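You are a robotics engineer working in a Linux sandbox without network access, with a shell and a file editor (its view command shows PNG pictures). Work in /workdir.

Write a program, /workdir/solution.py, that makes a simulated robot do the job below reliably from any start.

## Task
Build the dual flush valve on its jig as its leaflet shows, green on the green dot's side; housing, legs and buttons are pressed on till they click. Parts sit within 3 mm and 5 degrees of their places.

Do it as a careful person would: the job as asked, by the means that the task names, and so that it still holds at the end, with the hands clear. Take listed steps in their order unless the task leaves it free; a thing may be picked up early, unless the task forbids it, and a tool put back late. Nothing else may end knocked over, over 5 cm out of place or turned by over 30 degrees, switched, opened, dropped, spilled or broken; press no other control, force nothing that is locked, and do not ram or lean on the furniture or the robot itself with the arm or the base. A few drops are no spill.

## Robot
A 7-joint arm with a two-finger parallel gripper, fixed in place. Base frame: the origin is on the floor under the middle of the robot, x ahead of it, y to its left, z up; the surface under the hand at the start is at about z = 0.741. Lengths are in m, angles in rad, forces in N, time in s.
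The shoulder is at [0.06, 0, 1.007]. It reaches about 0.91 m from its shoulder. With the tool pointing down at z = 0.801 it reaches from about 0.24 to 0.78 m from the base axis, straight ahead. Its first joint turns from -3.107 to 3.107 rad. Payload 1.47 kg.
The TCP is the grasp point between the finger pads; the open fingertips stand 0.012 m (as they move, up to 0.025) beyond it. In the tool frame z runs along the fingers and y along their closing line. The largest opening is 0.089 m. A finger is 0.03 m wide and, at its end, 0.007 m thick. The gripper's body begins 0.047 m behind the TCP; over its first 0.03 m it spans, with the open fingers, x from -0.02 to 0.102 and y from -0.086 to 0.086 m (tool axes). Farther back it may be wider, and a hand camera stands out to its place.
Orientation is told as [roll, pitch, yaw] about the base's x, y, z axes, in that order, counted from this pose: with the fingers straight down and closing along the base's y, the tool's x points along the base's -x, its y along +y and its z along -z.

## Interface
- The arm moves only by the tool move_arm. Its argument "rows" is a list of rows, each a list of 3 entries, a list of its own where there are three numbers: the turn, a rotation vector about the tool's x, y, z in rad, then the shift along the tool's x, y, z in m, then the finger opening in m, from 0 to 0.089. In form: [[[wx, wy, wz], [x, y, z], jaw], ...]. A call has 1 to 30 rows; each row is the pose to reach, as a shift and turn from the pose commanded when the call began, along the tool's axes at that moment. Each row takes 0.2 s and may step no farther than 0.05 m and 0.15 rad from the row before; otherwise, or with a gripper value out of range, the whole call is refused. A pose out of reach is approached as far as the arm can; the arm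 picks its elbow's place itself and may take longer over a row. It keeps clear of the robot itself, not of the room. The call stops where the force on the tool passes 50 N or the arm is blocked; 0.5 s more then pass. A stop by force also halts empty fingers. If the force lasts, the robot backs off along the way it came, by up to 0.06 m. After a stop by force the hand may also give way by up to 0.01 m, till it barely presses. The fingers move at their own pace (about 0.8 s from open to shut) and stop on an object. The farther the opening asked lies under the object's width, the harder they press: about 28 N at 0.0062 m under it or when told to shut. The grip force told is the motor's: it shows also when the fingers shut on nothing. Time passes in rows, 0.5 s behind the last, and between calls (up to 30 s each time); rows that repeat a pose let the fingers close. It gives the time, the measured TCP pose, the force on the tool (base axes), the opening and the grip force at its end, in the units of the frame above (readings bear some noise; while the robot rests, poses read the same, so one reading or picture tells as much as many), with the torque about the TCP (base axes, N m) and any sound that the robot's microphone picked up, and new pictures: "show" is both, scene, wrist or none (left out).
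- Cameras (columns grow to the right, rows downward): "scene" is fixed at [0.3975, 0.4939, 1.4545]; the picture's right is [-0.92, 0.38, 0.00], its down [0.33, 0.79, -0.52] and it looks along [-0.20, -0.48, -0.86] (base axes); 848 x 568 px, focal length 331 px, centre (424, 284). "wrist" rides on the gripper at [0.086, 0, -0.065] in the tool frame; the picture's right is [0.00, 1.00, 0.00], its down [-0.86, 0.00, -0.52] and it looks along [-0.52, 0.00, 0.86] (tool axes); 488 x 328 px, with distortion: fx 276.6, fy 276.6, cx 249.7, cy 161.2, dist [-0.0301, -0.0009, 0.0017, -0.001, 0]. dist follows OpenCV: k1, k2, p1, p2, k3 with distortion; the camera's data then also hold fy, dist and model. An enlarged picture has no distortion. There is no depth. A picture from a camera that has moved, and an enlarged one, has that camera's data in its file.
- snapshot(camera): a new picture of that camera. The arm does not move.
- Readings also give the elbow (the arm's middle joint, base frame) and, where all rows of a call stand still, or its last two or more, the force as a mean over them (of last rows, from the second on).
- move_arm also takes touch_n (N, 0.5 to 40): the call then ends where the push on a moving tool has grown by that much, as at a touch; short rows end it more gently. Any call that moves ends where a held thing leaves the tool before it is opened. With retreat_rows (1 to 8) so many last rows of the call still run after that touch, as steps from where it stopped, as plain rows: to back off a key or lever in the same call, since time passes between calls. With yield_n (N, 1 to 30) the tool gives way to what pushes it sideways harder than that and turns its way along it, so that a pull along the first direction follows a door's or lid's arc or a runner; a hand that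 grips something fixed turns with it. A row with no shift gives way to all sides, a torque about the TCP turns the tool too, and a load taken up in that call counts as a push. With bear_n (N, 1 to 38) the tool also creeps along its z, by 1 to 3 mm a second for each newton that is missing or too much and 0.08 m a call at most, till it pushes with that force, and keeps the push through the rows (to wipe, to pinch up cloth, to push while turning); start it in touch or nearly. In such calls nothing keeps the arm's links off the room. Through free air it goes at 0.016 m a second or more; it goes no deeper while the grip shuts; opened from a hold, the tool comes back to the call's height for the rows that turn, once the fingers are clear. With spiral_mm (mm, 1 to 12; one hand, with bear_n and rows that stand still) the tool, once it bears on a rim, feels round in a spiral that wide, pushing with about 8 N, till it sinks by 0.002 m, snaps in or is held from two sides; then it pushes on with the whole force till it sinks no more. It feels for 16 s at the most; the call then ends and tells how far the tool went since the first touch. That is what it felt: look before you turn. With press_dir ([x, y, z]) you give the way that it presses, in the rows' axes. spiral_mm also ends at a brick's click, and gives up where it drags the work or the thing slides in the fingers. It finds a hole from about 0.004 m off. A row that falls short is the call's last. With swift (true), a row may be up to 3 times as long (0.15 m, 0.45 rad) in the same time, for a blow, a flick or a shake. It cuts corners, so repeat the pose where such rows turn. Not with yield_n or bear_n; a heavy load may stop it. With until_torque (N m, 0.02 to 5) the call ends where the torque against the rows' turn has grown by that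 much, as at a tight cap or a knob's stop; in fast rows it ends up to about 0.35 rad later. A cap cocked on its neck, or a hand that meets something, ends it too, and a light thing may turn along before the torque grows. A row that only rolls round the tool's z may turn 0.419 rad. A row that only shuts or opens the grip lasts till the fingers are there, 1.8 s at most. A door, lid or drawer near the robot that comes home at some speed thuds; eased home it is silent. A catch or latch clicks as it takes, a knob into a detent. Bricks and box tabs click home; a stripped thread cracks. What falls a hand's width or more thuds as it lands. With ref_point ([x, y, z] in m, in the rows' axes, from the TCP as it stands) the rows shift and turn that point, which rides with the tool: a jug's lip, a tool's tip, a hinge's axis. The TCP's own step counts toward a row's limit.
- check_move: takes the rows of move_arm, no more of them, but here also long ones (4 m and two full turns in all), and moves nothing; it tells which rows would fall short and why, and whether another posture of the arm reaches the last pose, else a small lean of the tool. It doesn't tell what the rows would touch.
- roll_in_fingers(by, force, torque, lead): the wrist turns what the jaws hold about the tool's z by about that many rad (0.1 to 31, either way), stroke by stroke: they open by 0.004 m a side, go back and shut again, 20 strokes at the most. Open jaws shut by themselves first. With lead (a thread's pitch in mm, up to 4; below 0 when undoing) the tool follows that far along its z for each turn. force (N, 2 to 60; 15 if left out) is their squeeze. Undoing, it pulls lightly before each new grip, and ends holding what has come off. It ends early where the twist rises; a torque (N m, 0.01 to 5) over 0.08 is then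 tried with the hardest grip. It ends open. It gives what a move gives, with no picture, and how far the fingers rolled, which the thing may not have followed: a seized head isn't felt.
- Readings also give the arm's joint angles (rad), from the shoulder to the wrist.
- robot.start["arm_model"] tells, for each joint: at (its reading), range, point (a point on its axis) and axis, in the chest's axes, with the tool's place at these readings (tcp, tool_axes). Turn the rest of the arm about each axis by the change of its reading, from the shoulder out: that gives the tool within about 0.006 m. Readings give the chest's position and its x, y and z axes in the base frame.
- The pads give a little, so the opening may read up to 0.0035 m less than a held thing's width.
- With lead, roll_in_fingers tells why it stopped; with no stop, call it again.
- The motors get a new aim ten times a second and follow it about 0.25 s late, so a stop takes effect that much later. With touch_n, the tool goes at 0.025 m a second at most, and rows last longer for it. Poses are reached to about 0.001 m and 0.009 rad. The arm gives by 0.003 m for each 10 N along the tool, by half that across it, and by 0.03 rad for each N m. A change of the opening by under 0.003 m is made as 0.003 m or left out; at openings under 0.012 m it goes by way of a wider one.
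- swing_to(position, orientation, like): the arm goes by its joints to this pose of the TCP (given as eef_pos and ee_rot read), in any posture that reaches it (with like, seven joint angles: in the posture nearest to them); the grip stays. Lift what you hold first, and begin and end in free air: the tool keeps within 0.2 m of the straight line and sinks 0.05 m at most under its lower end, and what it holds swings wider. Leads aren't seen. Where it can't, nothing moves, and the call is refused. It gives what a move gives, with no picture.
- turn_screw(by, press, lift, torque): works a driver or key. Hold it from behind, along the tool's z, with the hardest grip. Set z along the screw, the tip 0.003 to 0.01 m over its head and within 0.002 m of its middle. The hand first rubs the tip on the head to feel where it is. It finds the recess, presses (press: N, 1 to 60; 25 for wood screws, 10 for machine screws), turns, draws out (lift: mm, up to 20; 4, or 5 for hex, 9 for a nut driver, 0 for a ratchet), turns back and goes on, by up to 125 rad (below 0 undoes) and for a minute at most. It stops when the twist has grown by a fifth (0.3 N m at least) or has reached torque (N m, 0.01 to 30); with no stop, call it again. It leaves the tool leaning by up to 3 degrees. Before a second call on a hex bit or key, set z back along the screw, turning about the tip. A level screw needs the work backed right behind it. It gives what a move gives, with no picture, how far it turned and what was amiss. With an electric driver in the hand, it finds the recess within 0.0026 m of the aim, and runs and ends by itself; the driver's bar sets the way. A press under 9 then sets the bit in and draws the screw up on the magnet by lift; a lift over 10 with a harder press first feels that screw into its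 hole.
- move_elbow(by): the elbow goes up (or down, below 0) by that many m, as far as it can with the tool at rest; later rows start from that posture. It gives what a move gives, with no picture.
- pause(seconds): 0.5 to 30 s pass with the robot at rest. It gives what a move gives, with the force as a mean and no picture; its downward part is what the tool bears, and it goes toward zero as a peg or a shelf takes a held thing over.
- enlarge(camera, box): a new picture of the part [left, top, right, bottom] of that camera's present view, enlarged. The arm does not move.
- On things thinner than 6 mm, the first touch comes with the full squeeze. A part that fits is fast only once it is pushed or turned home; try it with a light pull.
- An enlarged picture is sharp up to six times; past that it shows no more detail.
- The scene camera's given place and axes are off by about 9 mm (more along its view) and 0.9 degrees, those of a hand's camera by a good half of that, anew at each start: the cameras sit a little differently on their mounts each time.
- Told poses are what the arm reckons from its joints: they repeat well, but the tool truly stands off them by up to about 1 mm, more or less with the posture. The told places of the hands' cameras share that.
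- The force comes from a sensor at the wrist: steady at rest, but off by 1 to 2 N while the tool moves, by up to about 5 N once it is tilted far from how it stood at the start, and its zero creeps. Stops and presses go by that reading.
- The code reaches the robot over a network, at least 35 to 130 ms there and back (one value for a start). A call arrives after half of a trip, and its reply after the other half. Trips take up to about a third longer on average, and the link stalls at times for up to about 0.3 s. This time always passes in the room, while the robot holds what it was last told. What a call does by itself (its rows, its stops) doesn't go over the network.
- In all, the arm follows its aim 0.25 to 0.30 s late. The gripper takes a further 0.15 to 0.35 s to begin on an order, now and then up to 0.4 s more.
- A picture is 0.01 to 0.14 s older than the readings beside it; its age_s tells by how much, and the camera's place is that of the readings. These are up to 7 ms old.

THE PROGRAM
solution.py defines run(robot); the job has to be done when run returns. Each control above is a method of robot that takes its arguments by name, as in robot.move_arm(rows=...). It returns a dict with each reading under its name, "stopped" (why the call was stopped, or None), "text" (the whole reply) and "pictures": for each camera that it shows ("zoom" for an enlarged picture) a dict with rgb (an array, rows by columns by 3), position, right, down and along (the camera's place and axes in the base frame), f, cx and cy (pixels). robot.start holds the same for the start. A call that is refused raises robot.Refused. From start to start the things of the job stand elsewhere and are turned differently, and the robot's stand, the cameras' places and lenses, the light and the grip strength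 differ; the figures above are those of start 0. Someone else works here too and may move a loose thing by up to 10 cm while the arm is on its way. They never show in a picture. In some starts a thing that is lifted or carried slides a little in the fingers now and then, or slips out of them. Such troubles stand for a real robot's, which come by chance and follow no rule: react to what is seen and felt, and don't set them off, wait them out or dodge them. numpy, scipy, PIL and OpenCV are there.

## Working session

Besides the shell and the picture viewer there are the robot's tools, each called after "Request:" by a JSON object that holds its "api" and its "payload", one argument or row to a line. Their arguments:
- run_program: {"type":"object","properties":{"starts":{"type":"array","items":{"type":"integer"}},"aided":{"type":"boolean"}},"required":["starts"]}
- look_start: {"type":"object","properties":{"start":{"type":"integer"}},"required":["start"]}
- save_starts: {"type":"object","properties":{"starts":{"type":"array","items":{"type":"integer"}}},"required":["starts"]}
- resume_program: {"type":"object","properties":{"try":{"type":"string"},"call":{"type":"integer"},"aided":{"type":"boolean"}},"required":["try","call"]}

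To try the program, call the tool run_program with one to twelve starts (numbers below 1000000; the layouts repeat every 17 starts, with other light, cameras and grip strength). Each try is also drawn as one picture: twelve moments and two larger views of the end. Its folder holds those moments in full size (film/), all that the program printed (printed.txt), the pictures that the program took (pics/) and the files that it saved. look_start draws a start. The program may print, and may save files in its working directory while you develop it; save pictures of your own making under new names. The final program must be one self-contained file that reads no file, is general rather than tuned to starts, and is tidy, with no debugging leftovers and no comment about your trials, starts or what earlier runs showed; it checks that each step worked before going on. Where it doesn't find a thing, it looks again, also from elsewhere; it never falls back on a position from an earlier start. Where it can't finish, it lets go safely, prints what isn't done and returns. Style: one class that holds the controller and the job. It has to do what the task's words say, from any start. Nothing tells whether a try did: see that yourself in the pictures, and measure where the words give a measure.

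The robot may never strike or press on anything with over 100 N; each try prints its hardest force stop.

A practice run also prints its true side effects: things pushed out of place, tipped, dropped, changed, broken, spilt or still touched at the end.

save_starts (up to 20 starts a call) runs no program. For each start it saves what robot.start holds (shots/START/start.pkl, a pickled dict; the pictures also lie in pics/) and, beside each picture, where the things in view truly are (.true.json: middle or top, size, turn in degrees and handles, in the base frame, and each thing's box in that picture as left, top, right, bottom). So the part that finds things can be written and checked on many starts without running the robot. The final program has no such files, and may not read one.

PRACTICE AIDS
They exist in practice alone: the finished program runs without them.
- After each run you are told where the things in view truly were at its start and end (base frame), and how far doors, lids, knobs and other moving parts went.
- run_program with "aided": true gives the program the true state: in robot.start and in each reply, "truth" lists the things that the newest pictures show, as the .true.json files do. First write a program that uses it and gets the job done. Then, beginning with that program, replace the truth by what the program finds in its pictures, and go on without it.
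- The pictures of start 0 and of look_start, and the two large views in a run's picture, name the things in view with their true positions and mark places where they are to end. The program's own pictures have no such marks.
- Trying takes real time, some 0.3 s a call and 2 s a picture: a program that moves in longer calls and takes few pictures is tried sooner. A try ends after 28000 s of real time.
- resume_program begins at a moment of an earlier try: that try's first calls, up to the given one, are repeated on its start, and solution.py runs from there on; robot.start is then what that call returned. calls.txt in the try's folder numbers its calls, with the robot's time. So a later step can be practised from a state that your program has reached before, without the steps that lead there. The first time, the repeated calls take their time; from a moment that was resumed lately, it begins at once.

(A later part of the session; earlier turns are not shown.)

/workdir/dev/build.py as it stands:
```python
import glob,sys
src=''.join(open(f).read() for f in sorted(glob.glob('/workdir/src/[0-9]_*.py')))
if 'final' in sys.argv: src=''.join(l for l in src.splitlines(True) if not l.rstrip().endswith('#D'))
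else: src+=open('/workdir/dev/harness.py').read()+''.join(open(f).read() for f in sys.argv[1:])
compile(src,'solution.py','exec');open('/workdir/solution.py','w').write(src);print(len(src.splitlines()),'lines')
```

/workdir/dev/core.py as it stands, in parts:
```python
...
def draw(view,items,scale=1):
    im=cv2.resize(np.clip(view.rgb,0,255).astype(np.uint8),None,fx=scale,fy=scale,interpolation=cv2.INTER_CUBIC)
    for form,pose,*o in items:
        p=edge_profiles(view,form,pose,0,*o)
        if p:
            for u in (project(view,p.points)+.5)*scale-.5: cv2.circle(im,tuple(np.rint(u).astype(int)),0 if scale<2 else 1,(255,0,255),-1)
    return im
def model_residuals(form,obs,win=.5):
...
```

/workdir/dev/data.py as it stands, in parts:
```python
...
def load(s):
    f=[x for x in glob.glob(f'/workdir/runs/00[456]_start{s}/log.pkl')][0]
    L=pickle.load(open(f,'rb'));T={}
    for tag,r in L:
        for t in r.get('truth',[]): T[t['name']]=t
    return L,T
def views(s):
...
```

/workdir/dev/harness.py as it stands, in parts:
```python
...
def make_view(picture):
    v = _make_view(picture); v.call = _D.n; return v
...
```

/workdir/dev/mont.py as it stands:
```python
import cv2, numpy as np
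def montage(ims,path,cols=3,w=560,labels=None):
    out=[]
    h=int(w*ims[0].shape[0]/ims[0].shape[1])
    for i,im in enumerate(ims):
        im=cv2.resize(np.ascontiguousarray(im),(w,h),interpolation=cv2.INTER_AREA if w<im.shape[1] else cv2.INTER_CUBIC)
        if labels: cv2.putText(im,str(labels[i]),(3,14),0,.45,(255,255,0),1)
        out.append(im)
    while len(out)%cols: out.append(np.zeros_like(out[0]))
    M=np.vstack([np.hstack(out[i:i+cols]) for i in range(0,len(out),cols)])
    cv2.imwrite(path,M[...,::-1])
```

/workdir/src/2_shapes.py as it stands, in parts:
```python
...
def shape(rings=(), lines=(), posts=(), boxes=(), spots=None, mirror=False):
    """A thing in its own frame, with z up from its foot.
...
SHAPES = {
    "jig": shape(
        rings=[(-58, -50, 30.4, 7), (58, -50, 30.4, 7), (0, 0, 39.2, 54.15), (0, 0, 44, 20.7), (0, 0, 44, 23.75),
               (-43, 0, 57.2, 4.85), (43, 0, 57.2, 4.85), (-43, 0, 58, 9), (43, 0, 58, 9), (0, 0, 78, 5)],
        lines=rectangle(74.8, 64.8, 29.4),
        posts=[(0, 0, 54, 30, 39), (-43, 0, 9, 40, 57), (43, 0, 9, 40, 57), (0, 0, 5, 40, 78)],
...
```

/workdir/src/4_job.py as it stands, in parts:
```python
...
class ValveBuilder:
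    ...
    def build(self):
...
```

```bash
cd /workdir && cut -c1-170 runs/007_start3/log.txt | head -150
```

```text
3 jig 520 0 0.74 0.87
18 mount [3.65 2.16 -2.02 0.59 2.2 -3.01] [0.75 0.82 0.76 0.73 0.82 0.88 0.92] [419.22 422.33 745.83 -0. -0. -0.85] T(0.2 -0.6 -0.2 tilt 0)
18 == seal ring 0
18    route 0 0 0 2.78 [50, 50]
25    route 0 0 0 2.78 [50, 50]
31    route 0 0 0 2.78 [50, 50]
37  spot block 4.12 18 [161. 124. -0.] T(-1.2 -0.6 0.3 tilt 0)
37  spot housing 0.84 2 [-342. -76. 1.] T(-0.9 -1.5 0.3 tilt 0)
37  spot bridge 0.86 2 [36. -201. -0.] T(0.7 -1.2 -0.2 tilt 0)
37  spot bezel 0.71 5 [187. -69. -0.] T(0.4 -1.3 0.3 tilt 0)
37  spot float 0.93 2 [-212. -155. 0.] T(-1.7 -1.3 -0.2 tilt 0)
37  spot seal ring 0.92 2 [-196. -60. 0.] T(-1.1 -1.1 -0.2 tilt 0)
37  spot plunger 0.82 2 [-189. 31. 0.] T(-1.4 -1.8 -0.7 tilt 0)
37  spot green button 0.75 2 [83. -124. -0.] T(0.4 -1.1 -0.2 tilt 0)
37  spot blue button 0.76 2 [257. -126. -1.] T(0.0 -1.3 -0.2 tilt 0)
37  spot ring weight 0.51 1 [-6. -117. -0.] T(0.8 -1.1 -0.2 tilt 0)
37   grip plan [0.01 0. -1.57 19.07]
37    route 0 0 0 1.32 [50, 24]
41   measure seal ring s0.93 v1.00 d(-0.23 2.03 0.01|0 -0 0) T(0.7 -0.1 -0.2 tilt 0)
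45   gripped 37.30 [-0.2 -0.2 2.8] [0.88 -0.27 -0.28 2. -0.01 -6.75]
46   measure seal ring s0.72 v0.76 d(-0.73 -0.74 -0.59|-0 -0 0) T(-0.3 0.3 -0.7 tilt 0)
46   in hand s0.89 v0.78 d(-2.37 -0.18 3.07|-2 -45 0) T(-2.9 1.3 -3.7 tilt 0)
47   seat plan [0.05 3.14 18.78]
47    route 0 0 0 1.73 [27, 32]
49   in hand s0.92 v0.78 d(-0.59 -0.35 1.31|-1 -11 0) T(-3.0 3.5 -4.9 tilt 0)
50   measure jig s0.77 v0.76 d(-0.37 -0.01 -0.32|0 0 1) T(-0.1 -0.3 -0.5 tilt 0)
50   guides [-0.37 -0.01 0. ]
51    settle [0.17 0.29 -0.2 ] [1.78 2.77 1.72]
52    settle [0.17 0.29 -0.4 ] [1.78 2.77 1.72]
53    settle [-1.15 -0.13 0.9 ] [2.78 2.77 1.72]
55   lowered True 35.10 [-0.19 -0.37 0.4 ] [-0.03 -0.43 35.1 ]
56   lowered True 5.20 [-0.12 -0.29 0.3 ] [-0.08 -0.55 5.2 ]
57     STOP stopped in row 8: the force on the tool changed by as much as was asked; the commanded pose now lies on the row's line, as far along as the tool got
57   lowered False 1.62 [0.1 -0.49 0.5 ] [-0.08 0.01 1.62]
60   seated s0.68 v0.88 d(0.12 0.08 1.55|0 -0 0) T(-1.1 0.7 -2.5 tilt 5)
60 == plunger 0
60   grip plan [0.09 0. -1.48 33.3 ]
60    route 20 0 0 1.25 [16, 20]
62   measure plunger s0.80 v1.00 d(-0.90 1.44 0.20|-0 0 0) T(-0.6 -0.3 -0.5 tilt 0)
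66   gripped 22.10 [-0.5 -0.3 0.4] [0.35 -0.26 -0.79 -0. -4. -1.48]
67   measure plunger s0.72 v0.74 d(-0.12 0.38 0.05|-0 0 0) T(-0.4 -0.0 -0.4 tilt 0)
67   in hand s0.83 v0.73 d(1.28 -0.07 -1.02|-3 -15 0) T(0.5 -0.3 0.6 tilt 0)
68   seat plan [0.07 3.14 32.54]
68    route 0 0 0 1.72 [37, 31]
70   in hand s0.77 v0.72 d(-0.05 0.48 -0.07|-1 1 0) T(0.0 -0.9 1.5 tilt 1)
71   measure jig s0.79 v0.73 d(0.61 -0.18 0.41|0 0 -2) T(0.2 -0.9 -0.1 tilt 0)
71   guides [0.6 -0.18 -0. ]
72    settle [0.62 -0.47 0.22] [-1.22 -5.02 -0.09]
73    settle [-0.68 -0.07 -0.08] [-1.22 -5.02 -0.09]
74    settle [0.32 0.55 -0.78] [-1.22 -3.02 -0.08]
76   lowered True 26.88 [-0.36 0.05 -0.2 ] [-0.23 0.06 26.88]
77   lowered True 4.98 [-1.04 0.64 0.2 ] [0.4 0.35 4.98]
78     STOP stopped in row 10: the force on the tool changed by as much as was asked; the commanded pose now lies on the row's line, as far along as the tool got
78   lowered False 0.48 [-1.02 0.5 0.9 ] [0.55 0.34 0.48]
81   seated s0.74 v1.00 d(1.55 0.01 1.74|0 -0 0) T(0.2 0.2 -0.6 tilt 0)
81 == float 0
81   grip plan [0.12 0. 1.45 50. ]
81    route 20 0 0 1.25 [22, 17]
84   measure float s0.95 v1.00 d(-0.32 1.71 0.56|-0 -0 0) T(-0.3 -0.3 0.4 tilt 0)
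88   gripped 41.30 [0. 0.3 0.3] [0.09 -0.19 -0.53 5. -3. -0.28]
89   measure float s0.96 v0.79 d(0.03 -0.12 0.13|-0 -0 0) T(0.7 -0.4 0.5 tilt 0)
89   in hand s0.97 v0.79 d(0.03 0.02 -0.02|2 -2 -0) T(0.6 -0.4 0.5 tilt 0)
90   seat plan [0.01 0. 11.52]
90    route 0 0 0 1.74 [50, 31]
93   in hand s0.95 v0.80 d(0.15 -0.39 0.13|1 -1 -0) T(-0.5 -0.5 0.4 tilt 0)
94   measure plunger s0.74 v0.82 d(0.51 -0.15 0.14|-0 -0 0) T(0.4 -0.3 -0.4 tilt 0)
94   guides [0.51 -0.15 -0. ]
95    settle [0.44 -0.61 -0.3 ] [-2.79 1. -3.87]
96    settle [0.14 0.49 -0.4 ] [-2.79 1. -3.87]
97    settle [0.14 0.39 0.6 ] [-2.79 1. -3.87]
99   lowered True 76.10 [-0.07 -0.08 0.1 ] [-0.01 -0.74 76.1 ]
101   lowered True 4.90 [-0.49 -0.1 0. ] [0.48 0.49 4.9 ]
102     STOP stopped in row 8: the force on the tool changed by as much as was asked; the commanded pose now lies on the row's line, as far along as the tool got
102   lowered False 1.40 [-0.2 -0.23 0.7 ] [0.36 0.35 1.4 ]
105   seated s0.93 v0.67 d(1.15 0.16 0.68|-0 -0 0) T(-0.8 0.2 -1.1 tilt 0)
105 == ring weight 0
105   grip plan [0.58 0. 2.15 15.32]
105    route 60 0 0 1.25 [14, 18]
107   measure ring weight s0.94 v1.00 d(-0.31 0.92 0.10|-0 0 -0) T(0.7 -0.1 -0.1 tilt 0)
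111   gripped 33.30 [-0.3 0.2 0. ] [1.05 0.13 0.01 -5. -3.99 -2.5 ]
112   measure ring weight s0.93 v0.90 d(-1.24 -0.03 0.21|-0 -0 -0) T(0.5 0.2 0.1 tilt 0)
112   in hand s0.94 v0.89 d(0.21 0.02 -0.21|2 2 -0) T(0.3 0.3 0.4 tilt 0)
113   seat plan [0.22 0. 8.87]
113    route 0 0 0 1.44 [23, 30]
115   in hand s0.95 v0.90 d(0.05 -0.08 -0.10|0 -1 -0) T(0.4 0.1 0.3 tilt 1)
116   measure plunger s0.92 v0.49 d(-0.33 0.16 0.26|-0 0 -0) T(0.3 0.1 -0.2 tilt 0)
116   guides [0.18 0.02 -0. ]
117    settle [0.94 -0.14 -0.02] [0.24 3.01 3.11]
118    settle [-0.26 -0.34 0.08] [0.24 3.01 3.11]
119    settle [-0.16 -0.34 -0.02] [0.24 3.01 3.11]
121   lowered True 45.42 [-0.08 0.07 -0.3 ] [-0.26 0.08 45.42]
122   lowered True 5.12 [-0.35 -0.09 -0.2 ] [0.53 -0.26 5.12]
123     STOP stopped in row 9: the force on the tool changed by as much as was asked; the commanded pose now lies on the row's line, as far along as the tool got
123   lowered False 1.42 [-0.35 -0.1 0.5 ] [0.2 0.24 1.42]
126   seated s0.90 v0.64 d(0.33 0.33 1.41|-0 -0 0) T(-0.8 -0.8 -1.1 tilt 0)
126 == housing 0
126   grip plan [0.05 0. 1.62 50. ]
126    route 0 0 0 1.20 [24, 18]
128   measure housing s0.88 v1.00 d(0.37 1.28 0.30|0 0 -0) T(-0.2 -0.4 0.6 tilt 0)
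132   gripped 54.80 [-0.2 0.1 0.2] [0.12 0.12 -0.59 0. -0. 1.51]
133   measure housing s0.86 v0.85 d(-0.26 0.08 0.49|0 -0 0) T(-0.4 -0.3 0.1 tilt 0)
133   in hand s0.87 v0.85 d(0.12 0.02 -0.12|0 -3 0) T(-0.5 -0.3 0.2 tilt 0)
134   seat plan [0.06 0. 11.79]
134    route 0 0 0 1.69 [50, 30]
138   in hand s0.87 v0.85 d(0.06 -0.13 -0.36|-0 -1 -0) T(0.3 -0.3 1.2 tilt 0)
139   measure plunger s1.00 v0.07 d(-0.61 -0.05 0.00|0 -0 -0) T(-0.1 0.5 -0.2 tilt 0)
139   guides [-0.43 -0.03 0. ]
140    settle [0.62 0.33 0.2 ] [1.24 -0.97 5.12]
141    settle [-0.34 -0.22 0.2 ] [1.24 0.03 5.12]
142    settle [-0.34 -0.22 0.2 ] [1.24 0.03 5.12]
144   lowered True 87.50 [-0.2 -0.23 -0.2 ] [0.44 0.54 87.5 ]
146   lowered True 4.50 [-0.21 -0.08 -0.1 ] [-0.69 0.13 4.5 ]
147     STOP stopped in row 8: the force on the tool changed by as much as was asked; the commanded pose now lies on the row's line, as far along as the tool got
147   lowered False 1.80 [0.68 -0.59 0.8 ] [-0.3 0.64 1.8 ]
148   pressed 1.70 [1.89 -1.64 2.79] 0
149   pressed 1.70 [1.39 -2.53 6. ] 0
150   pressed 1.70 [1.7 -1.87 7.3 ] 0
151   pressed 1.60 [1.97 -3.56 10.69] 0
152   pressed 1.60 [2.37 -4.17 12.49] 0
153   pressed 1.60 [2.56 -5.93 15.79] 0
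154   pressed 1.60 [2.7 -6.85 17.49] 0
155   pressed 1.60 [3.26 -8.66 20.89] 0
156   pressed 1.60 [3.54 -9.56 22.69] 0
157     SOUND heard snap
157   pressed 0.30 [4.65 -13.31 25.68] 0
158   pressed 0.30 [5.12 -14.91 27.88] 0
159   pressed -5.20 [2.81 -10.39 20.69] 0
160   pressed -5.20 [3.35 -12.05 23.68] 0
161   pressed -5.20 [3.56 -12.89 25.58] 0
165   seated s0.82 v0.76 d(-0.20 0.64 0.15|-0 -0 0) T(0.2 -0.8 -0.6 tilt 0)
165 == first leg 0
165   grip plan [3.02 0. 1.59 16.46]
165    route 0 0 0 1.33 [3, 23]
167   measure first leg s0.80 v0.88 d(-0.21 1.24 0.20|-0 0 0) T(-0.6 -0.1 0.0 tilt 0)
171   gripped 13.90 [0. 0. 0.2] [-0.39 -0.01 -0.62 -1. 2. -0.88]
172   measure first leg s0.71 v0.66 d(-0.24 -0.02 0.32|-0 0 -0) T(-0.8 0.0 0.3 tilt 0)
172   in hand s0.76 v0.66 d(1.05 -0.04 -1.35|-2 -4 -0) T(-1.4 0.8 1.7 tilt 0)
173   seat plan [-4.23 0. 17.26]
173    route 40 0 0 1.25 [12, 6]
175   in hand s0.70 v0.69 d(0.64 -0.09 -0.69|0 -25 -0) T(-1.3 1.4 2.8 tilt 0)
176   measure jig s0.81 v0.58 d(-0.14 0.51 -0.10|-0 0 0) T(0.5 -0.5 -0.2 tilt 0)
176   guides [-0.14 0.51 0. ]
177    settle [0.01 0.31 0.08] [0.25 -3.99 1.11]
178    settle [0.11 0.21 0.18] [0.25 -3.99 1.11]
179    settle [0.31 -0.79 -0.12] [0.25 -3.99 1.11]
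181   lowered True 10.22 [0.23 -0.2 -0.1 ] [0.22 0.2 10.22]
182   lowered True 4.63 [0.51 -0.18 -0.3 ] [-0.41 0.06 4.63]
183     STOP stopped in row 8: the force on the tool changed by as much as was asked; the commanded pose now lies on the row's line, as far along as the tool got
183   lowered False 2.63 [0.45 -0.4 0.9 ] [-0.23 0.43 2.63]
184   pressed 2.43 [0.64 -0.95 3.7 ] 0
```

```bash
cd /workdir && cut -c1-150 runs/007_start3/log.txt | tail -n +151 | grep -v -e settle -e route -e 'force on the tool changed' -e 'plan \['; grep -h -e 'bridge' -e SOUND runs/007_start5/log.txt
```

```text
185   pressed 2.43 [0.83 -1.65 5.7 ] 0
186   pressed 2.43 [0.15 -1.98 7. ] 0
187   pressed 2.33 [0.66 -2.16 9.7 ] 0
188   pressed 2.33 [0.72 -2.87 11.5 ] 0
189   pressed 2.23 [1.03 -3.27 14.6 ] 0
190   pressed 2.23 [1.16 -4.05 16.19] 0
191   pressed 1.83 [1.86 -4.92 19.19] 0
192   pressed 1.72 [2.15 -4.9 20.69] 0
193   pressed 1.63 [2.09 -5.12 21.99] 0
194   pressed 1.63 [1.9 -5.35 24.59] 0
195     SOUND heard snap
195   pressed -2.87 [1.27 -9.57 21.89] 0
196   pressed -4.07 [0.96 -10.23 22.19] 0
197   pressed -5.27 [0.96 -10.23 22.29] 0
201   seated s0.75 v0.97 d(-0.23 0.02 1.08|-0 -0 -0) T(0.2 -0.9 -0.3 tilt 0)
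201 == second leg 0
203   measure second leg s0.82 v0.88 d(0.05 1.29 0.43|-0 0 0) T(-0.0 0.1 0.3 tilt 0)
207   gripped 13.90 [-0.2 -0.3 0.3] [0.27 0.26 0.1 -4.98 -7.01 5.25]
208   measure second leg s0.69 v0.64 d(-0.55 -0.04 0.14|-0 0 0) T(-0.4 0.5 0.4 tilt 0)
208   in hand s0.72 v0.64 d(0.46 0.13 -0.72|2 0 -0) T(-0.7 0.9 1.1 tilt 0)
212   in hand s0.60 v0.69 d(-3.62 0.24 1.76|4 -39 -0) T(-2.1 2.3 -0.5 tilt 0)
213   measure jig s0.87 v0.59 d(-0.55 -0.27 0.11|0 -0 0) T(-0.1 -0.2 -0.1 tilt 0)
213   guides [-0.55 -0.25 0. ]
218   lowered False 13.63 [0.11 -0.49 0.6 ] [0.36 -0.06 13.63]
219   pressed 13.63 [0.12 -0.63 2.6 ] 0
220   pressed 13.63 [0.26 -1.55 5.9 ] 0
221   pressed 13.63 [0.37 -2.04 7.6 ] 0
222   pressed 13.43 [0.4 -2.46 10.5 ] 0
223   pressed 13.42 [0.62 -2.52 11.7 ] 0
224   pressed 13.42 [0.77 -3.58 14.8 ] 0
225   pressed 13.43 [0.13 -3.55 15.6 ] 0
226   pressed 13.33 [0.58 -3.8 18.3 ] 0
227   pressed 13.33 [0.31 -3.97 19.6 ] 0
228   pressed 13.23 [0.21 -4.54 22.7 ] 0
229   pressed 13.23 [-0.41 -4.8 24.1 ] 0
230   pressed 13.23 [-0.07 -4.56 25.1 ] 0
231   pressed 9.94 [-1.09 -5.13 24.1 ] 0
232   pressed 8.64 [-1.22 -5.28 24.6 ] 0
236   seated s0.26 v0.80 d(0.95 0.01 -3.94|0 0 0) T(56.2 -65.5 0.0 tilt 0)
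236 == bridge 0
239   measure bridge s0.83 v1.00 d(0.78 -0.39 0.18|-0 0 -1) T(0.2 -0.4 0.0 tilt 0)
243   gripped 36.00 [0.2 -0.7 0.5] [-0.22 -0.06 0.25 4. -4. -1.45]
244   measure bridge s0.88 v0.84 d(-0.14 0.15 0.05|-0 0 3) T(0.3 -0.6 0.1 tilt 0)
244   in hand s0.88 v0.84 d(0.01 -0.00 -0.00|-2 -0 -0) T(0.3 -0.6 0.1 tilt 0)
248   in hand s0.85 v0.84 d(0.46 0.15 2.96|-1 -35 -2) T(0.1 -0.1 0.4 tilt 2)
249   measure first leg s0.00 v0.00 d(-0.00 0.00 0.00|-0 0 -0) T(0.2 -0.9 -0.3 tilt 0)
249   measure second leg s0.48 v0.82 d(2.80 0.24 0.03|-0 -0 -0) T(58.2 -67.4 0.0 tilt 0)
249   guides [1.67 0.25 -0. ]
252   lowered True 8.60 [-2.25 -0.29 0.3 ] [-0.65 -0.36 8.6 ]
253   lowered True 5.49 [-3.49 0.26 0.81] [-0.49 0.11 5.49]
254   lowered True -3.01 [-3.37 -0.37 1.31] [-0.45 0.89 -3.01]
257   seated s0.44 v0.90 d(0.69 -0.04 -3.27|0 0 -21) T(0.8 1.0 6.9 tilt 6)
257 == green rod 0
260   measure green rod s0.82 v0.71 d(1.01 1.32 -0.16|0 -0 0) T(0.1 -0.1 0.2 tilt 0)
264   gripped 7.90 [-0.2 -0.7 0.4] [0.79 0.06 -0.11 0.01 2. -5.08]
265   measure green rod s0.84 v0.31 d(0.52 -0.12 -0.08|-0 -0 0) T(0.4 -1.6 -0.9 tilt 0)
265   in hand s0.95 v0.27 d(-1.72 -0.16 1.80|2 -40 0) T(1.6 -4.6 -2.6 tilt 0)
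268   in hand s0.92 v0.59 d(3.90 0.13 -3.72|0 30 -0) T(-0.4 0.4 1.3 tilt 0)
269   measure bridge s0.46 v0.63 d(-0.14 0.17 -0.20|0 -0 -22) T(0.9 1.2 6.7 tilt 6)
269   guides [-0.13 0.56 0. ]
274   lowered True 57.11 [0.49 -0.82 3.9 ] [0.16 0.13 57.11]
275   lowered False 57.01 [0.27 -0.76 1.2 ] [-0.22 0.29 57.01]
276     SOUND heard thud
278   seated s0.26 v0.29 d(0.48 -0.30 -0.56|0 0 -0) T(96.0 -116.4 137.4 tilt 90)
278 == blue rod 0
280   measure blue rod s0.95 v0.70 d(1.00 0.96 -0.04|-0 -0 0) T(0.2 -1.0 0.3 tilt 0)
284   gripped 5.90 [-0.1 -0.5 0.5] [0.39 -0.11 -0.49 -2. 2. 3.72]
285   measure blue rod s0.93 v0.27 d(0.09 -0.17 -0.03|-0 0 0) T(0.2 -1.2 -0.7 tilt 0)
285   in hand s0.94 v0.27 d(-1.26 -0.01 1.20|1 4 0) T(0.9 -2.1 -1.9 tilt 0)
289   in hand s0.94 v0.60 d(4.04 0.24 -3.60|-4 -18 -0) T(1.3 -1.2 2.6 tilt 0)
290   measure bridge s0.35 v0.63 d(-1.63 -0.56 -0.08|0 -0 -11) T(-0.6 2.1 6.7 tilt 6)
290   guides [-0.14 -0.23 0. ]
295   lowered True 55.50 [0.38 -0.33 0.3 ] [-0.03 0.17 55.5 ]
296   lowered False 54.80 [0.6 -0.39 1.2 ] [-0.12 0.38 54.8 ]
297     SOUND heard thud
299   seated s0.21 v0.29 d(-0.01 0.47 0.35|-0 -0 0) T(-69.3 114.4 138.5 tilt 90)
299 == bezel 0
301   measure bezel s0.77 v1.00 d(0.60 -0.82 0.31|0 -0 0) T(-0.4 -0.7 0.6 tilt 0)
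305   gripped 38.00 [0. -0.2 0. ] [0.15 -0.94 -0.38 -6. -2. -1.65]
306   measure bezel s0.77 v0.82 d(0.31 -0.35 -0.28|0 0 5) T(-0.8 -0.5 -0.6 tilt 0)
306   in hand s0.78 v0.82 d(0.16 -0.01 -0.12|-1 7 0) T(-0.6 -0.4 -0.5 tilt 0)
310   in hand s0.83 v0.81 d(-0.58 -0.08 0.34|1 -20 1) T(1.2 -0.8 -0.5 tilt 0)
311   measure bridge s0.48 v0.37 d(0.30 -0.98 -0.13|0 -0 -30) T(0.3 0.4 6.6 tilt 6)
311   guides [0.14 -0.82 -0. ]
316   lowered True 7.49 [0.36 -0.05 0.1 ] [-0.32 -0.46 7.49]
317   lowered True 5.39 [0.29 -0.12 -0. ] [0.18 0.56 5.39]
318   lowered True -3.91 [0.86 -0.08 0.7 ] [-0.36 0.5 -3.9 ]
321   seated s0.46 v0.84 d(1.67 -1.12 -4.60|-0 -0 -17) T(0.8 0.1 8.4 tilt 7)
321 == green button 0
323   measure green button s0.92 v1.00 d(-0.76 0.89 0.23|0 -0 0) T(0.8 -0.0 0.1 tilt 0)
327   gripped 26.70 [0.2 -0.3 0.5] [0. -0.55 0.62 1.99 -5. -3.28]
328   measure green button s0.94 v0.89 d(-0.59 -0.55 0.28|-0 -0 -0) T(0.0 0.2 0.3 tilt 0)
328   in hand s0.95 v0.89 d(-0.15 -0.01 0.13|1 -11 -0) T(0.2 -0.0 0.2 tilt 0)
331   in hand s0.93 v0.88 d(-0.44 -0.18 0.01|1 4 -0) T(-0.0 -0.2 0.5 tilt 0)
332   measure bezel s0.57 v0.41 d(-0.62 0.90 -0.05|0 0 26) T(1.1 1.1 8.4 tilt 7)
332   guides [-0.61 0.43 0. ]
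337   lowered True 6.15 [0.65 -0.17 2.4 ] [-0.23 0.16 6.15]
338   lowered True 6.15 [0.58 -0.11 4.1 ] [-0.11 0.37 6.15]
339   lowered False 6.15 [0.46 -0.4 1.8 ] [-0.06 0.53 6.15]
340   pressed 5.95 [0.6 -0.39 3.9 ] 0
341   pressed 5.85 [0.98 -0.72 5.3 ] 0
342   pressed 5.85 [1.09 -0.14 6.3 ] 0
343   pressed 5.95 [1.43 -0.97 9. ] 0
344   pressed 5.65 [1.51 -1.04 10.2 ] 0
345   pressed 4.65 [2.8 -1.24 11.79] 0
346   pressed 3.45 [3.59 -1.4 11.69] 0
347   pressed 1.05 [3.79 -1.17 10.29] 0
348   pressed -1.25 [4.42 -1.2 9.09] 0
349   pressed -1.65 [4.45 -0.56 9.49] 0
350   pressed -2.55 [5.74 -1.68 11.69] 0
351   pressed -2.85 [5.76 -1.96 12.89] 0
352   pressed -3.15 [6.54 -1.98 15.49] 0
353   pressed -3.55 [6.73 -2.53 16.58] 0
357   seated s0.48 v1.00 d(0.14 0.97 -1.59|0 0 -0) T(-3.0 1.6 1.9 tilt 31)
357 == blue button 0
360   measure blue button s0.85 v1.00 d(-0.93 0.19 0.11|0 0 0) T(-0.3 -0.4 -0.1 tilt 0)
364   gripped 19.50 [0. -0.2 0.1] [0.09 -0.05 -0.46 -0. 2. 1.71]
365   measure blue button s0.90 v0.86 d(-0.09 -0.21 0.19|0 0 0) T(-0.5 -0.5 0.1 tilt 0)
365   in hand s0.91 v0.86 d(0.06 0.22 -0.23|1 -13 -0) T(-0.5 -0.4 0.2 tilt 0)
369   in hand s0.94 v0.87 d(0.04 -0.04 -0.02|0 9 0) T(0.2 -0.6 -0.0 tilt 0)
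370   measure bezel s0.40 v0.37 d(-0.58 -0.02 -0.03|0 -0 26) T(-2.3 -1.5 8.3 tilt 7)
370   guides [-0.62 1.37 0. ]
375   lowered True 4.18 [0.36 -0.05 0.3 ] [-0. 0.45 4.18]
376   lowered True 5.18 [0.42 0.03 0.4 ] [-0.46 -0.51 5.18]
377   lowered True -1.52 [1.3 -0.2 4.3] [0.92 0.64 -1.52]
378   pressed -1.82 [1.16 -0.21 5.4 ] 0
379   pressed -2.42 [1.38 -0.27 7.4 ] 0
380   pressed -2.82 [1.62 -0.61 8.5 ] 0
381   pressed -3.02 [2.1 -0.36 10. ] 0
382   pressed -3.32 [2.04 -0.44 11.1 ] 0
383   pressed -3.72 [2.52 -0.19 12.29] 0
384   pressed -4.32 [2.67 -0.33 13.49] 0
385   pressed -5.02 [2.82 -0.46 14.09] 0
386   pressed -5.42 [3.25 -0.43 15.79] 0
387   pressed -7.01 [4.57 -0.13 15.39] 0
388   pressed -7.72 [5.86 -0.18 16.69] 0
389   pressed -8.02 [5.93 -1.17 18.89] 0
390   pressed -8.52 [5.93 -1.17 20.19] 0
391   pressed -9.01 [6.52 -1.42 21.49] 0
395   seated s0.55 v1.00 d(1.66 1.78 3.17|-0 0 0) T(-0.3 4.5 8.0 tilt 33)
395 END real 823 cpu 27
38  spot bridge 0.86 1 [88. -169. 0.] T(0.6 0.3 -0.6 tilt 0)
185     SOUND heard snap
231 == bridge 0
234   measure bridge s0.83 v1.00 d(-0.41 0.34 0.09|-0 -0 -0) T(0.1 0.1 -0.5 tilt 0)
234 SETBACK the bridge is no longer where it was
234 == bridge 1
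253  spot bridge 0.85 1 [88. -170. 0.] T(0.5 0.3 -0.6 tilt 0)
257   measure bridge s0.84 v1.00 d(-0.45 0.15 0.17|-0 0 -2) T(0.2 -0.0 -0.4 tilt 0)
257 SETBACK the bridge is no longer where it was
257 == bridge 2
276  spot bridge 0.86 1 [88. -170. 0.] T(0.5 0.3 -0.6 tilt 0)
279   measure bridge s0.83 v1.00 d(-0.25 0.24 0.02|-0 0 -1) T(0.1 0.1 -0.6 tilt 0)
279 SETBACK the bridge is no longer where it was
```

View /workdir/runs/007_start3/film.png

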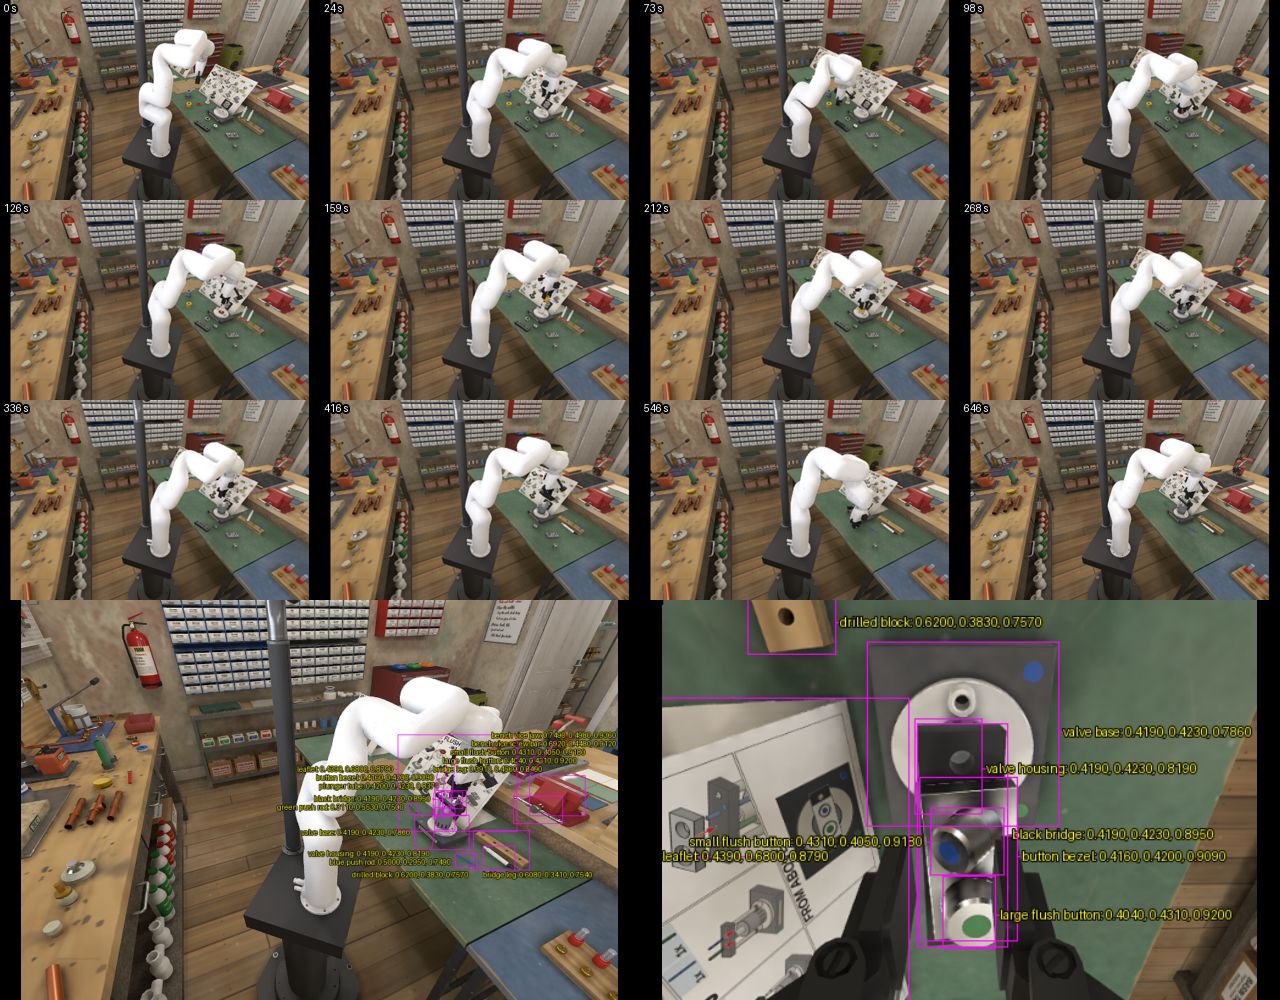

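```bash
cd /workdir/dev
cat > v.py <<'E'
from core import *
from mont import montage
import pickle,sys,glob
class Run:
    def __init__(s,name):
        d=pickle.load(open(glob.glob(f'/workdir/runs/*{name}/log.pkl')[-1],'rb'));s.calls=d['calls'];s.fits=d['fits']
    def pic(s,n):
        p=dict(list(s.calls[n][2]['pictures'].values())[-1]);p['rgb']=cv2.imdecode(p['rgb'],1);return p
    def view(s,d):
        v=make_view(s.pic(d['call']));v.pose=d['pose'];v.tool=d['tool'];v.opening=d['opening'];v.blockers=[(Record(**f),p) for f,p in d['blockers']];v.call=d['call'];return v
    def fit(s,n,k=-1):
        return s.expand([f for f in s.fits if f['n']==n][k])
    def expand(s,f):
        f=Record(**f);f.views=[s.view(d) for d in f.views];f.others=[(SHAPES[n],p) for n,p in f.others];f.form=SHAPES[f.name];return f
if __name__=='__main__':
    ims=[];lab=[];W=420;cols=3;raw=0
    for a in sys.argv[1:]:
        if '_' in a: r=Run(a)
        elif a[0]=='w': W=int(a[1:])
        elif a[0]=='c': cols=int(a[1:])
        elif a=='raw': raw=1-raw
        else:
            n=int(a);fs=[r.expand(f) for f in r.fits if f['n']==n]
            im=draw(fs[0].views[0],[(f.form,f.pose,f.others) for f in {f.name:f for f in fs}.values()]) if fs and not raw else r.pic(n)['rgb']
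            lab.append(f'{a} {im.shape[1]}x{im.shape[0]}');S=max(im.shape[:2]);o=np.zeros((S,S,3),np.uint8);o[:im.shape[0],:im.shape[1]]=im;ims.append(o)
    montage(ims,'/workdir/dev/a.png',min(cols,len(ims)),W,lab)
E
python3 v.py 007_start3 46 60 208 212 265 268 289 201 007_start5 234
```

```text
(no output)
```

View /workdir/dev/a.png

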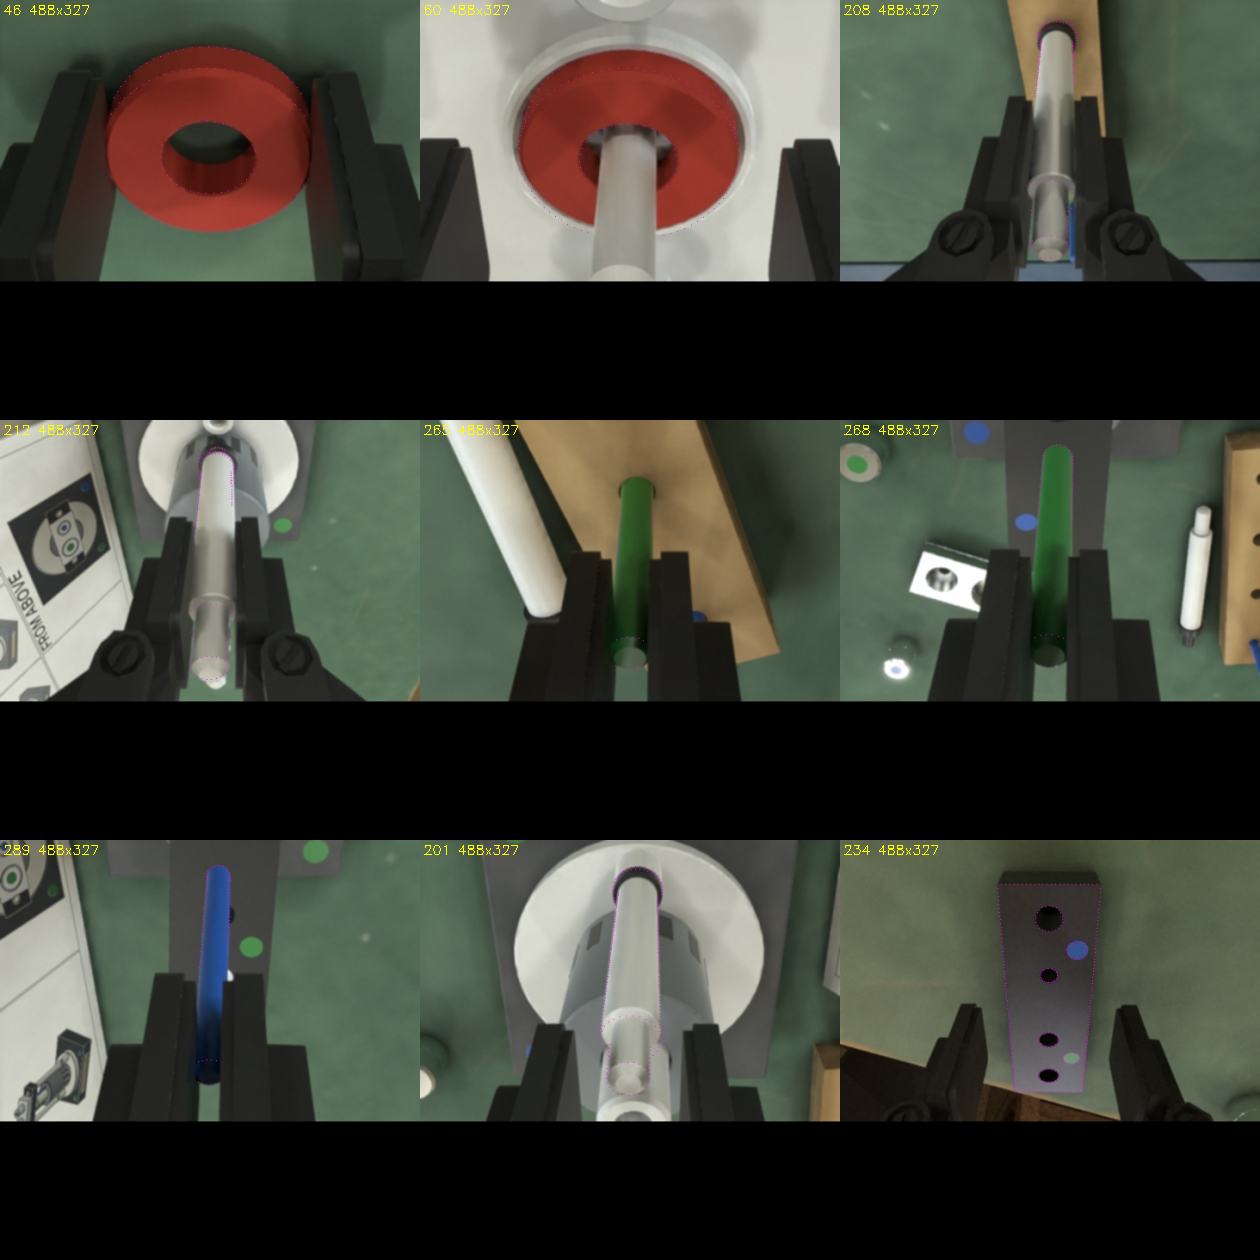

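```bash
cd /workdir && cut -c1-150 runs/007_start5/log.txt | grep -e '==' -e 'lowered False' -e seated -e gripped -e 'in hand' -e SOUND -e END| head -48; grep -e pressed -e SOUND runs/007_start5/log.txt | awk '{printf "%s/%s ",$3,$(NF-1)}'; cd dev; cat > t10.py <<'E'
from v import *
obs={}
for name in sys.argv[2:]:
    r=Run(name);seen=set()
    for f in r.fits:
        if f['support']>.65 and (f['n'],f['name']) not in seen:
            seen.add((f['n'],f['name']));f=r.expand(f);obs.setdefault(f.name.split()[-1] if 'leg' in f.name else f.name,[]).append((f.views[0],f.pose,f.others))
for k,o in obs.items():
    if k.split()[-1] in sys.argv[1]: print(k,len(o));model_residuals(SHAPES[k],o,.7)
E
echo; python3 t10.py leg,plunger,rod 007_start3 007_start5; python3 - <<'E'
from v import *
for n in ('007_start3','007_start5'):
    r=Run(n);last=None
    for i,(c,kw,rep) in enumerate(r.calls):
        for t in rep.get('truth',[]):
            if t['name']=='seal ring' and (t['foot_top_z'],t['tilt'])!=last: last=(t['foot_top_z'],t['tilt']);print(i,t)
E
```

```text
18 == seal ring 0
45   gripped 37.20 [0.1 0. 0.1] [0.35 -0.2 0.42 4.01 -3.99 7.13]
46   in hand s0.90 v0.77 d(-3.00 -0.00 3.62|-1 -48 0) T(3.3 -3.7 -4.6 tilt 0)
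49   in hand s0.92 v0.77 d(-0.26 0.01 0.55|-0 -8 -0) T(4.5 -3.6 -5.1 tilt 0)
54   lowered False 3.59 [0.08 -0.21 0.3 ] [0.18 -0.11 3.59]
57   seated s0.83 v0.88 d(-0.63 -0.08 -0.30|0 0 0) T(1.0 -0.6 -0.3 tilt 0)
57 == plunger 0
63   gripped 22.00 [-0.2 0. -0.2] [-0.71 0.14 -0.68 -4.99 -2.02 7.31]
64   in hand s0.85 v0.73 d(1.34 0.17 -1.21|4 -14 0) T(0.0 0.1 1.5 tilt 0)
67   in hand s0.80 v0.73 d(-0.40 0.19 0.26|-1 0 0) T(0.5 -0.1 0.8 tilt 0)
75   lowered False 0.14 [0.23 -0.34 0.5 ] [0.33 0.03 0.14]
78   seated s0.84 v1.00 d(-1.11 0.26 1.51|0 0 0) T(0.9 -0.6 0.1 tilt 0)
78 == float 0
85   gripped 41.60 [-0.1 -0.3 0.3] [-0.06 0.07 0.04 -5. 5. 0.54]
86   in hand s0.96 v0.80 d(0.07 0.00 -0.08|0 -1 0) T(0.2 0.5 0.3 tilt 0)
89   in hand s0.96 v0.80 d(-0.34 0.04 0.15|1 -1 0) T(0.6 -0.3 0.6 tilt 0)
98   lowered False 1.29 [0.16 -0.42 0.8 ] [-0.25 0.68 1.29]
101   seated s0.94 v0.68 d(-1.01 0.64 0.96|-0 0 0) T(0.9 -0.6 -1.4 tilt 0)
101 == ring weight 0
108   gripped 33.20 [-0.1 -0.2 0.3] [0.17 0.46 0.35 -2. -0.01 5.73]
109   in hand s0.92 v0.89 d(0.24 -0.00 -0.25|-0 4 0) T(0.3 0.6 -0.1 tilt 0)
112   in hand s0.97 v0.89 d(0.05 -0.11 -0.16|-0 -2 0) T(0.9 -0.2 0.7 tilt 0)
120   lowered False 1.07 [0.09 -0.35 0.4 ] [0.1 0.81 1.07]
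123   seated s0.93 v0.65 d(-0.37 1.05 1.47|-0 -0 0) T(-0.1 -1.6 -1.4 tilt 0)
123 == housing 0
129   gripped 56.00 [-0.4 -0.4 0.6] [0.14 0.25 -0.34 2. 4. -1.27]
130   in hand s0.89 v0.93 d(0.07 -0.03 -0.08|-2 -1 -0) T(-0.0 0.4 0.8 tilt 0)
133   in hand s0.87 v0.93 d(0.37 0.04 0.24|1 -1 0) T(0.6 0.3 1.0 tilt 0)
142   lowered False 1.89 [0.4 -1.04 0.4 ] [0.53 -0.05 1.89]
160   seated s0.86 v0.74 d(-0.04 0.51 1.43|0 0 0) T(-0.1 -0.6 -0.9 tilt 0)
160 == first leg 0
166   gripped 14.00 [-0.3 0. 0. ] [0.26 0.06 -0.18 -4.01 -1.99 -6.67]
167   in hand s0.77 v0.66 d(-0.20 0.22 -0.53|5 9 -0) T(0.5 1.2 0.1 tilt 0)
170   in hand s0.70 v0.71 d(0.16 -0.09 -0.42|-2 -17 0) T(-0.3 0.6 1.3 tilt 0)
178   lowered False 1.92 [-0.07 0.07 0.8 ] [-0.52 -0.25 1.92]
185     SOUND heard snap
196   seated s0.80 v0.96 d(0.02 -0.00 0.89|0 -0 -0) T(0.2 0.3 -0.6 tilt 0)
196 == second leg 0
202   gripped 14.00 [-0.2 -0.2 0.2] [-0.28 0.09 -0.58 4. 0.01 3.49]
203   in hand s0.76 v0.66 d(2.30 -0.03 -1.73|-2 -22 0) T(0.0 0.4 1.1 tilt 0)
207   in hand s0.74 v0.69 d(2.43 0.21 -2.66|-2 -35 -0) T(2.1 -1.4 3.3 tilt 0)
213   lowered False 15.59 [-0.22 0.06 0.2 ] [0.05 0.11 15.59]
231   seated s0.82 v0.97 d(1.14 0.06 1.48|0 0 0) T(0.7 -0.2 -1.7 tilt 0)
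231 == bridge 0
234 == bridge 1
257 == bridge 2
279 END real 510 cpu 44
1.79/] 1.69/] 1.59/] 1.49/] 1.49/] 1.29/] 0.59/] -0.91/] -2.61/] -3.91/] -5.51/] -6.71/] -9.01/] -13.31/] 1.82/] 1.82/] 1.72/] 1.72/] 1.62/] 1.12/] heard/heard 0.12/] 0.12/] 0.12/] 0.12/] -5.08/] -5.08/] -5.08/] -9.38/] 15.09/] 12.49/] 11.39/] 9.69/] 8.69/] 6.89/] 5.69/] 3.79/] 3.69/] 3.49/] 3.49/] 3.39/] 3.30/] 3.20/] 
plunger 14
(0, 0, 83.6, 11) -> [ 0.    0.02 83.62 11.04] w 0.94 rms 0.15
(0, 0, 85, 5.55) -> [ 0.01 -0.03 84.87  5.53] w 0.95 rms 0.14
(0, 0, 4, 20) -> [ 0.02 -0.02  4.23 20.11] w 0.88 rms 0.24
leg 14
(0, 0, 118.3, 4.6) -> [ -0.04  -0.   118.53   4.6 ] w 0.79 rms 0.31
(0, 0, 105, 7) -> [  0.04   0.01 104.86   7.  ] w 0.70 rms 0.42
(0, 0, 18.5, 9) -> [-0.03  0.   18.6   8.97] w 0.88 rms 0.30
(0, 0, 15.5, 9) -> [-0.09 -0.04 15.18  8.77] w 0.78 rms 0.35
(0, 0, 1.5, 4.5) -> [-0.32  0.19  1.36  4.32] w 0.65 rms 0.42
green rod 3
(0, 0, 71.8, 4) -> [-0.1  -0.01 71.82  4.04] w 0.91 rms 0.13
(0, 0, 1.2, 4) -> [ 0.08 -0.05  1.25  4.07] w 0.97 rms 0.03
blue rod 3
(0, 0, 71.8, 3) -> [ 0.    0.05 71.78  3.  ] w 0.94 rms 0.09
(0, 0, 1.2, 3) -> [0.08 0.07 1.24 3.06] w 0.97 rms 0.12
0 {'name': 'seal ring', 'centre': [0.246, 0.532, 0.75], 'size': [0.039, 0.039, 0.008], 'yaw': -172.0, 'tilt': 0, 'foot_top_z': [0.746, 0.754]}
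47 {'name': 'seal ring', 'centre': [0.245, 0.533, 0.776], 'size': [0.039, 0.039, 0.008], 'yaw': -172.0, 'tilt': 0, 'foot_top_z': [0.772, 0.78]}
48 {'name': 'seal ring', 'centre': [0.42, 0.421, 0.861], 'size': [0.039, 0.039, 0.008], 'yaw': 158.0, 'tilt': 0, 'foot_top_z': [0.857, 0.865]}
51 {'name': 'seal ring', 'centre': [0.42, 0.421, 0.836], 'size': [0.039, 0.039, 0.008], 'yaw': 158.0, 'tilt': 1, 'foot_top_z': [0.832, 0.841]}
53 {'name': 'seal ring', 'centre': [0.421, 0.422, 0.835], 'size': [0.039, 0.039, 0.008], 'yaw': 158.0, 'tilt': 1, 'foot_top_z': [0.831, 0.84]}
54 {'name': 'seal ring', 'centre': [0.419, 0.422, 0.836], 'size': [0.039, 0.039, 0.008], 'yaw': 158.0, 'tilt': 1, 'foot_top_z': [0.832, 0.841]}
55 {'name': 'seal ring', 'centre': [0.42, 0.421, 0.827], 'size': [0.039, 0.039, 0.008], 'yaw': 158.0, 'tilt': 1, 'foot_top_z': [0.823, 0.831]}
56 {'name': 'seal ring', 'centre': [0.419, 0.421, 0.797], 'size': [0.039, 0.039, 0.008], 'yaw': 157.0, 'tilt': 1, 'foot_top_z': [0.793, 0.802]}
57 {'name': 'seal ring', 'centre': [0.42, 0.422, 0.794], 'size': [0.039, 0.039, 0.008], 'yaw': 157.0, 'tilt': 0, 'foot_top_z': [0.79, 0.798]}
58 {'name': 'seal ring', 'centre': [0.42, 0.422, 0.792], 'size': [0.039, 0.039, 0.008], 'yaw': 157.0, 'tilt': 5, 'foot_top_z': [0.785, 0.798]}
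78 {'name': 'seal ring', 'centre': [0.42, 0.422, 0.79], 'size': [0.039, 0.039, 0.008], 'yaw': 157.0, 'tilt': 0, 'foot_top_z': [0.786, 0.794]}
0 {'name': 'seal ring', 'centre': [0.309, 0.291, 0.738], 'size': [0.039, 0.039, 0.008], 'yaw': -146.0, 'tilt': 0, 'foot_top_z': [0.734, 0.742]}
47 {'name': 'seal ring', 'centre': [0.309, 0.291, 0.763], 'size': [0.039, 0.039, 0.008], 'yaw': -146.0, 'tilt': 0, 'foot_top_z': [0.759, 0.767]}
48 {'name': 'seal ring', 'centre': [0.439, 0.385, 0.849], 'size': [0.039, 0.039, 0.008], 'yaw': -146.0, 'tilt': 0, 'foot_top_z': [0.845, 0.853]}
51 {'name': 'seal ring', 'centre': [0.44, 0.385, 0.822], 'size': [0.039, 0.039, 0.008], 'yaw': -146.0, 'tilt': 0, 'foot_top_z': [0.818, 0.826]}
52 {'name': 'seal ring', 'centre': [0.44, 0.386, 0.813], 'size': [0.039, 0.039, 0.008], 'yaw': -146.0, 'tilt': 0, 'foot_top_z': [0.809, 0.817]}
53 {'name': 'seal ring', 'centre': [0.439, 0.385, 0.784], 'size': [0.039, 0.039, 0.008], 'yaw': -146.0, 'tilt': 0, 'foot_top_z': [0.78, 0.788]}
54 {'name': 'seal ring', 'centre': [0.44, 0.385, 0.782], 'size': [0.039, 0.039, 0.008], 'yaw': -146.0, 'tilt': 0, 'foot_top_z': [0.778, 0.786]}
55 {'name': 'seal ring', 'centre': [0.44, 0.385, 0.778], 'size': [0.039, 0.039, 0.008], 'yaw': -146.0, 'tilt': 0, 'foot_top_z': [0.774, 0.782]}
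```

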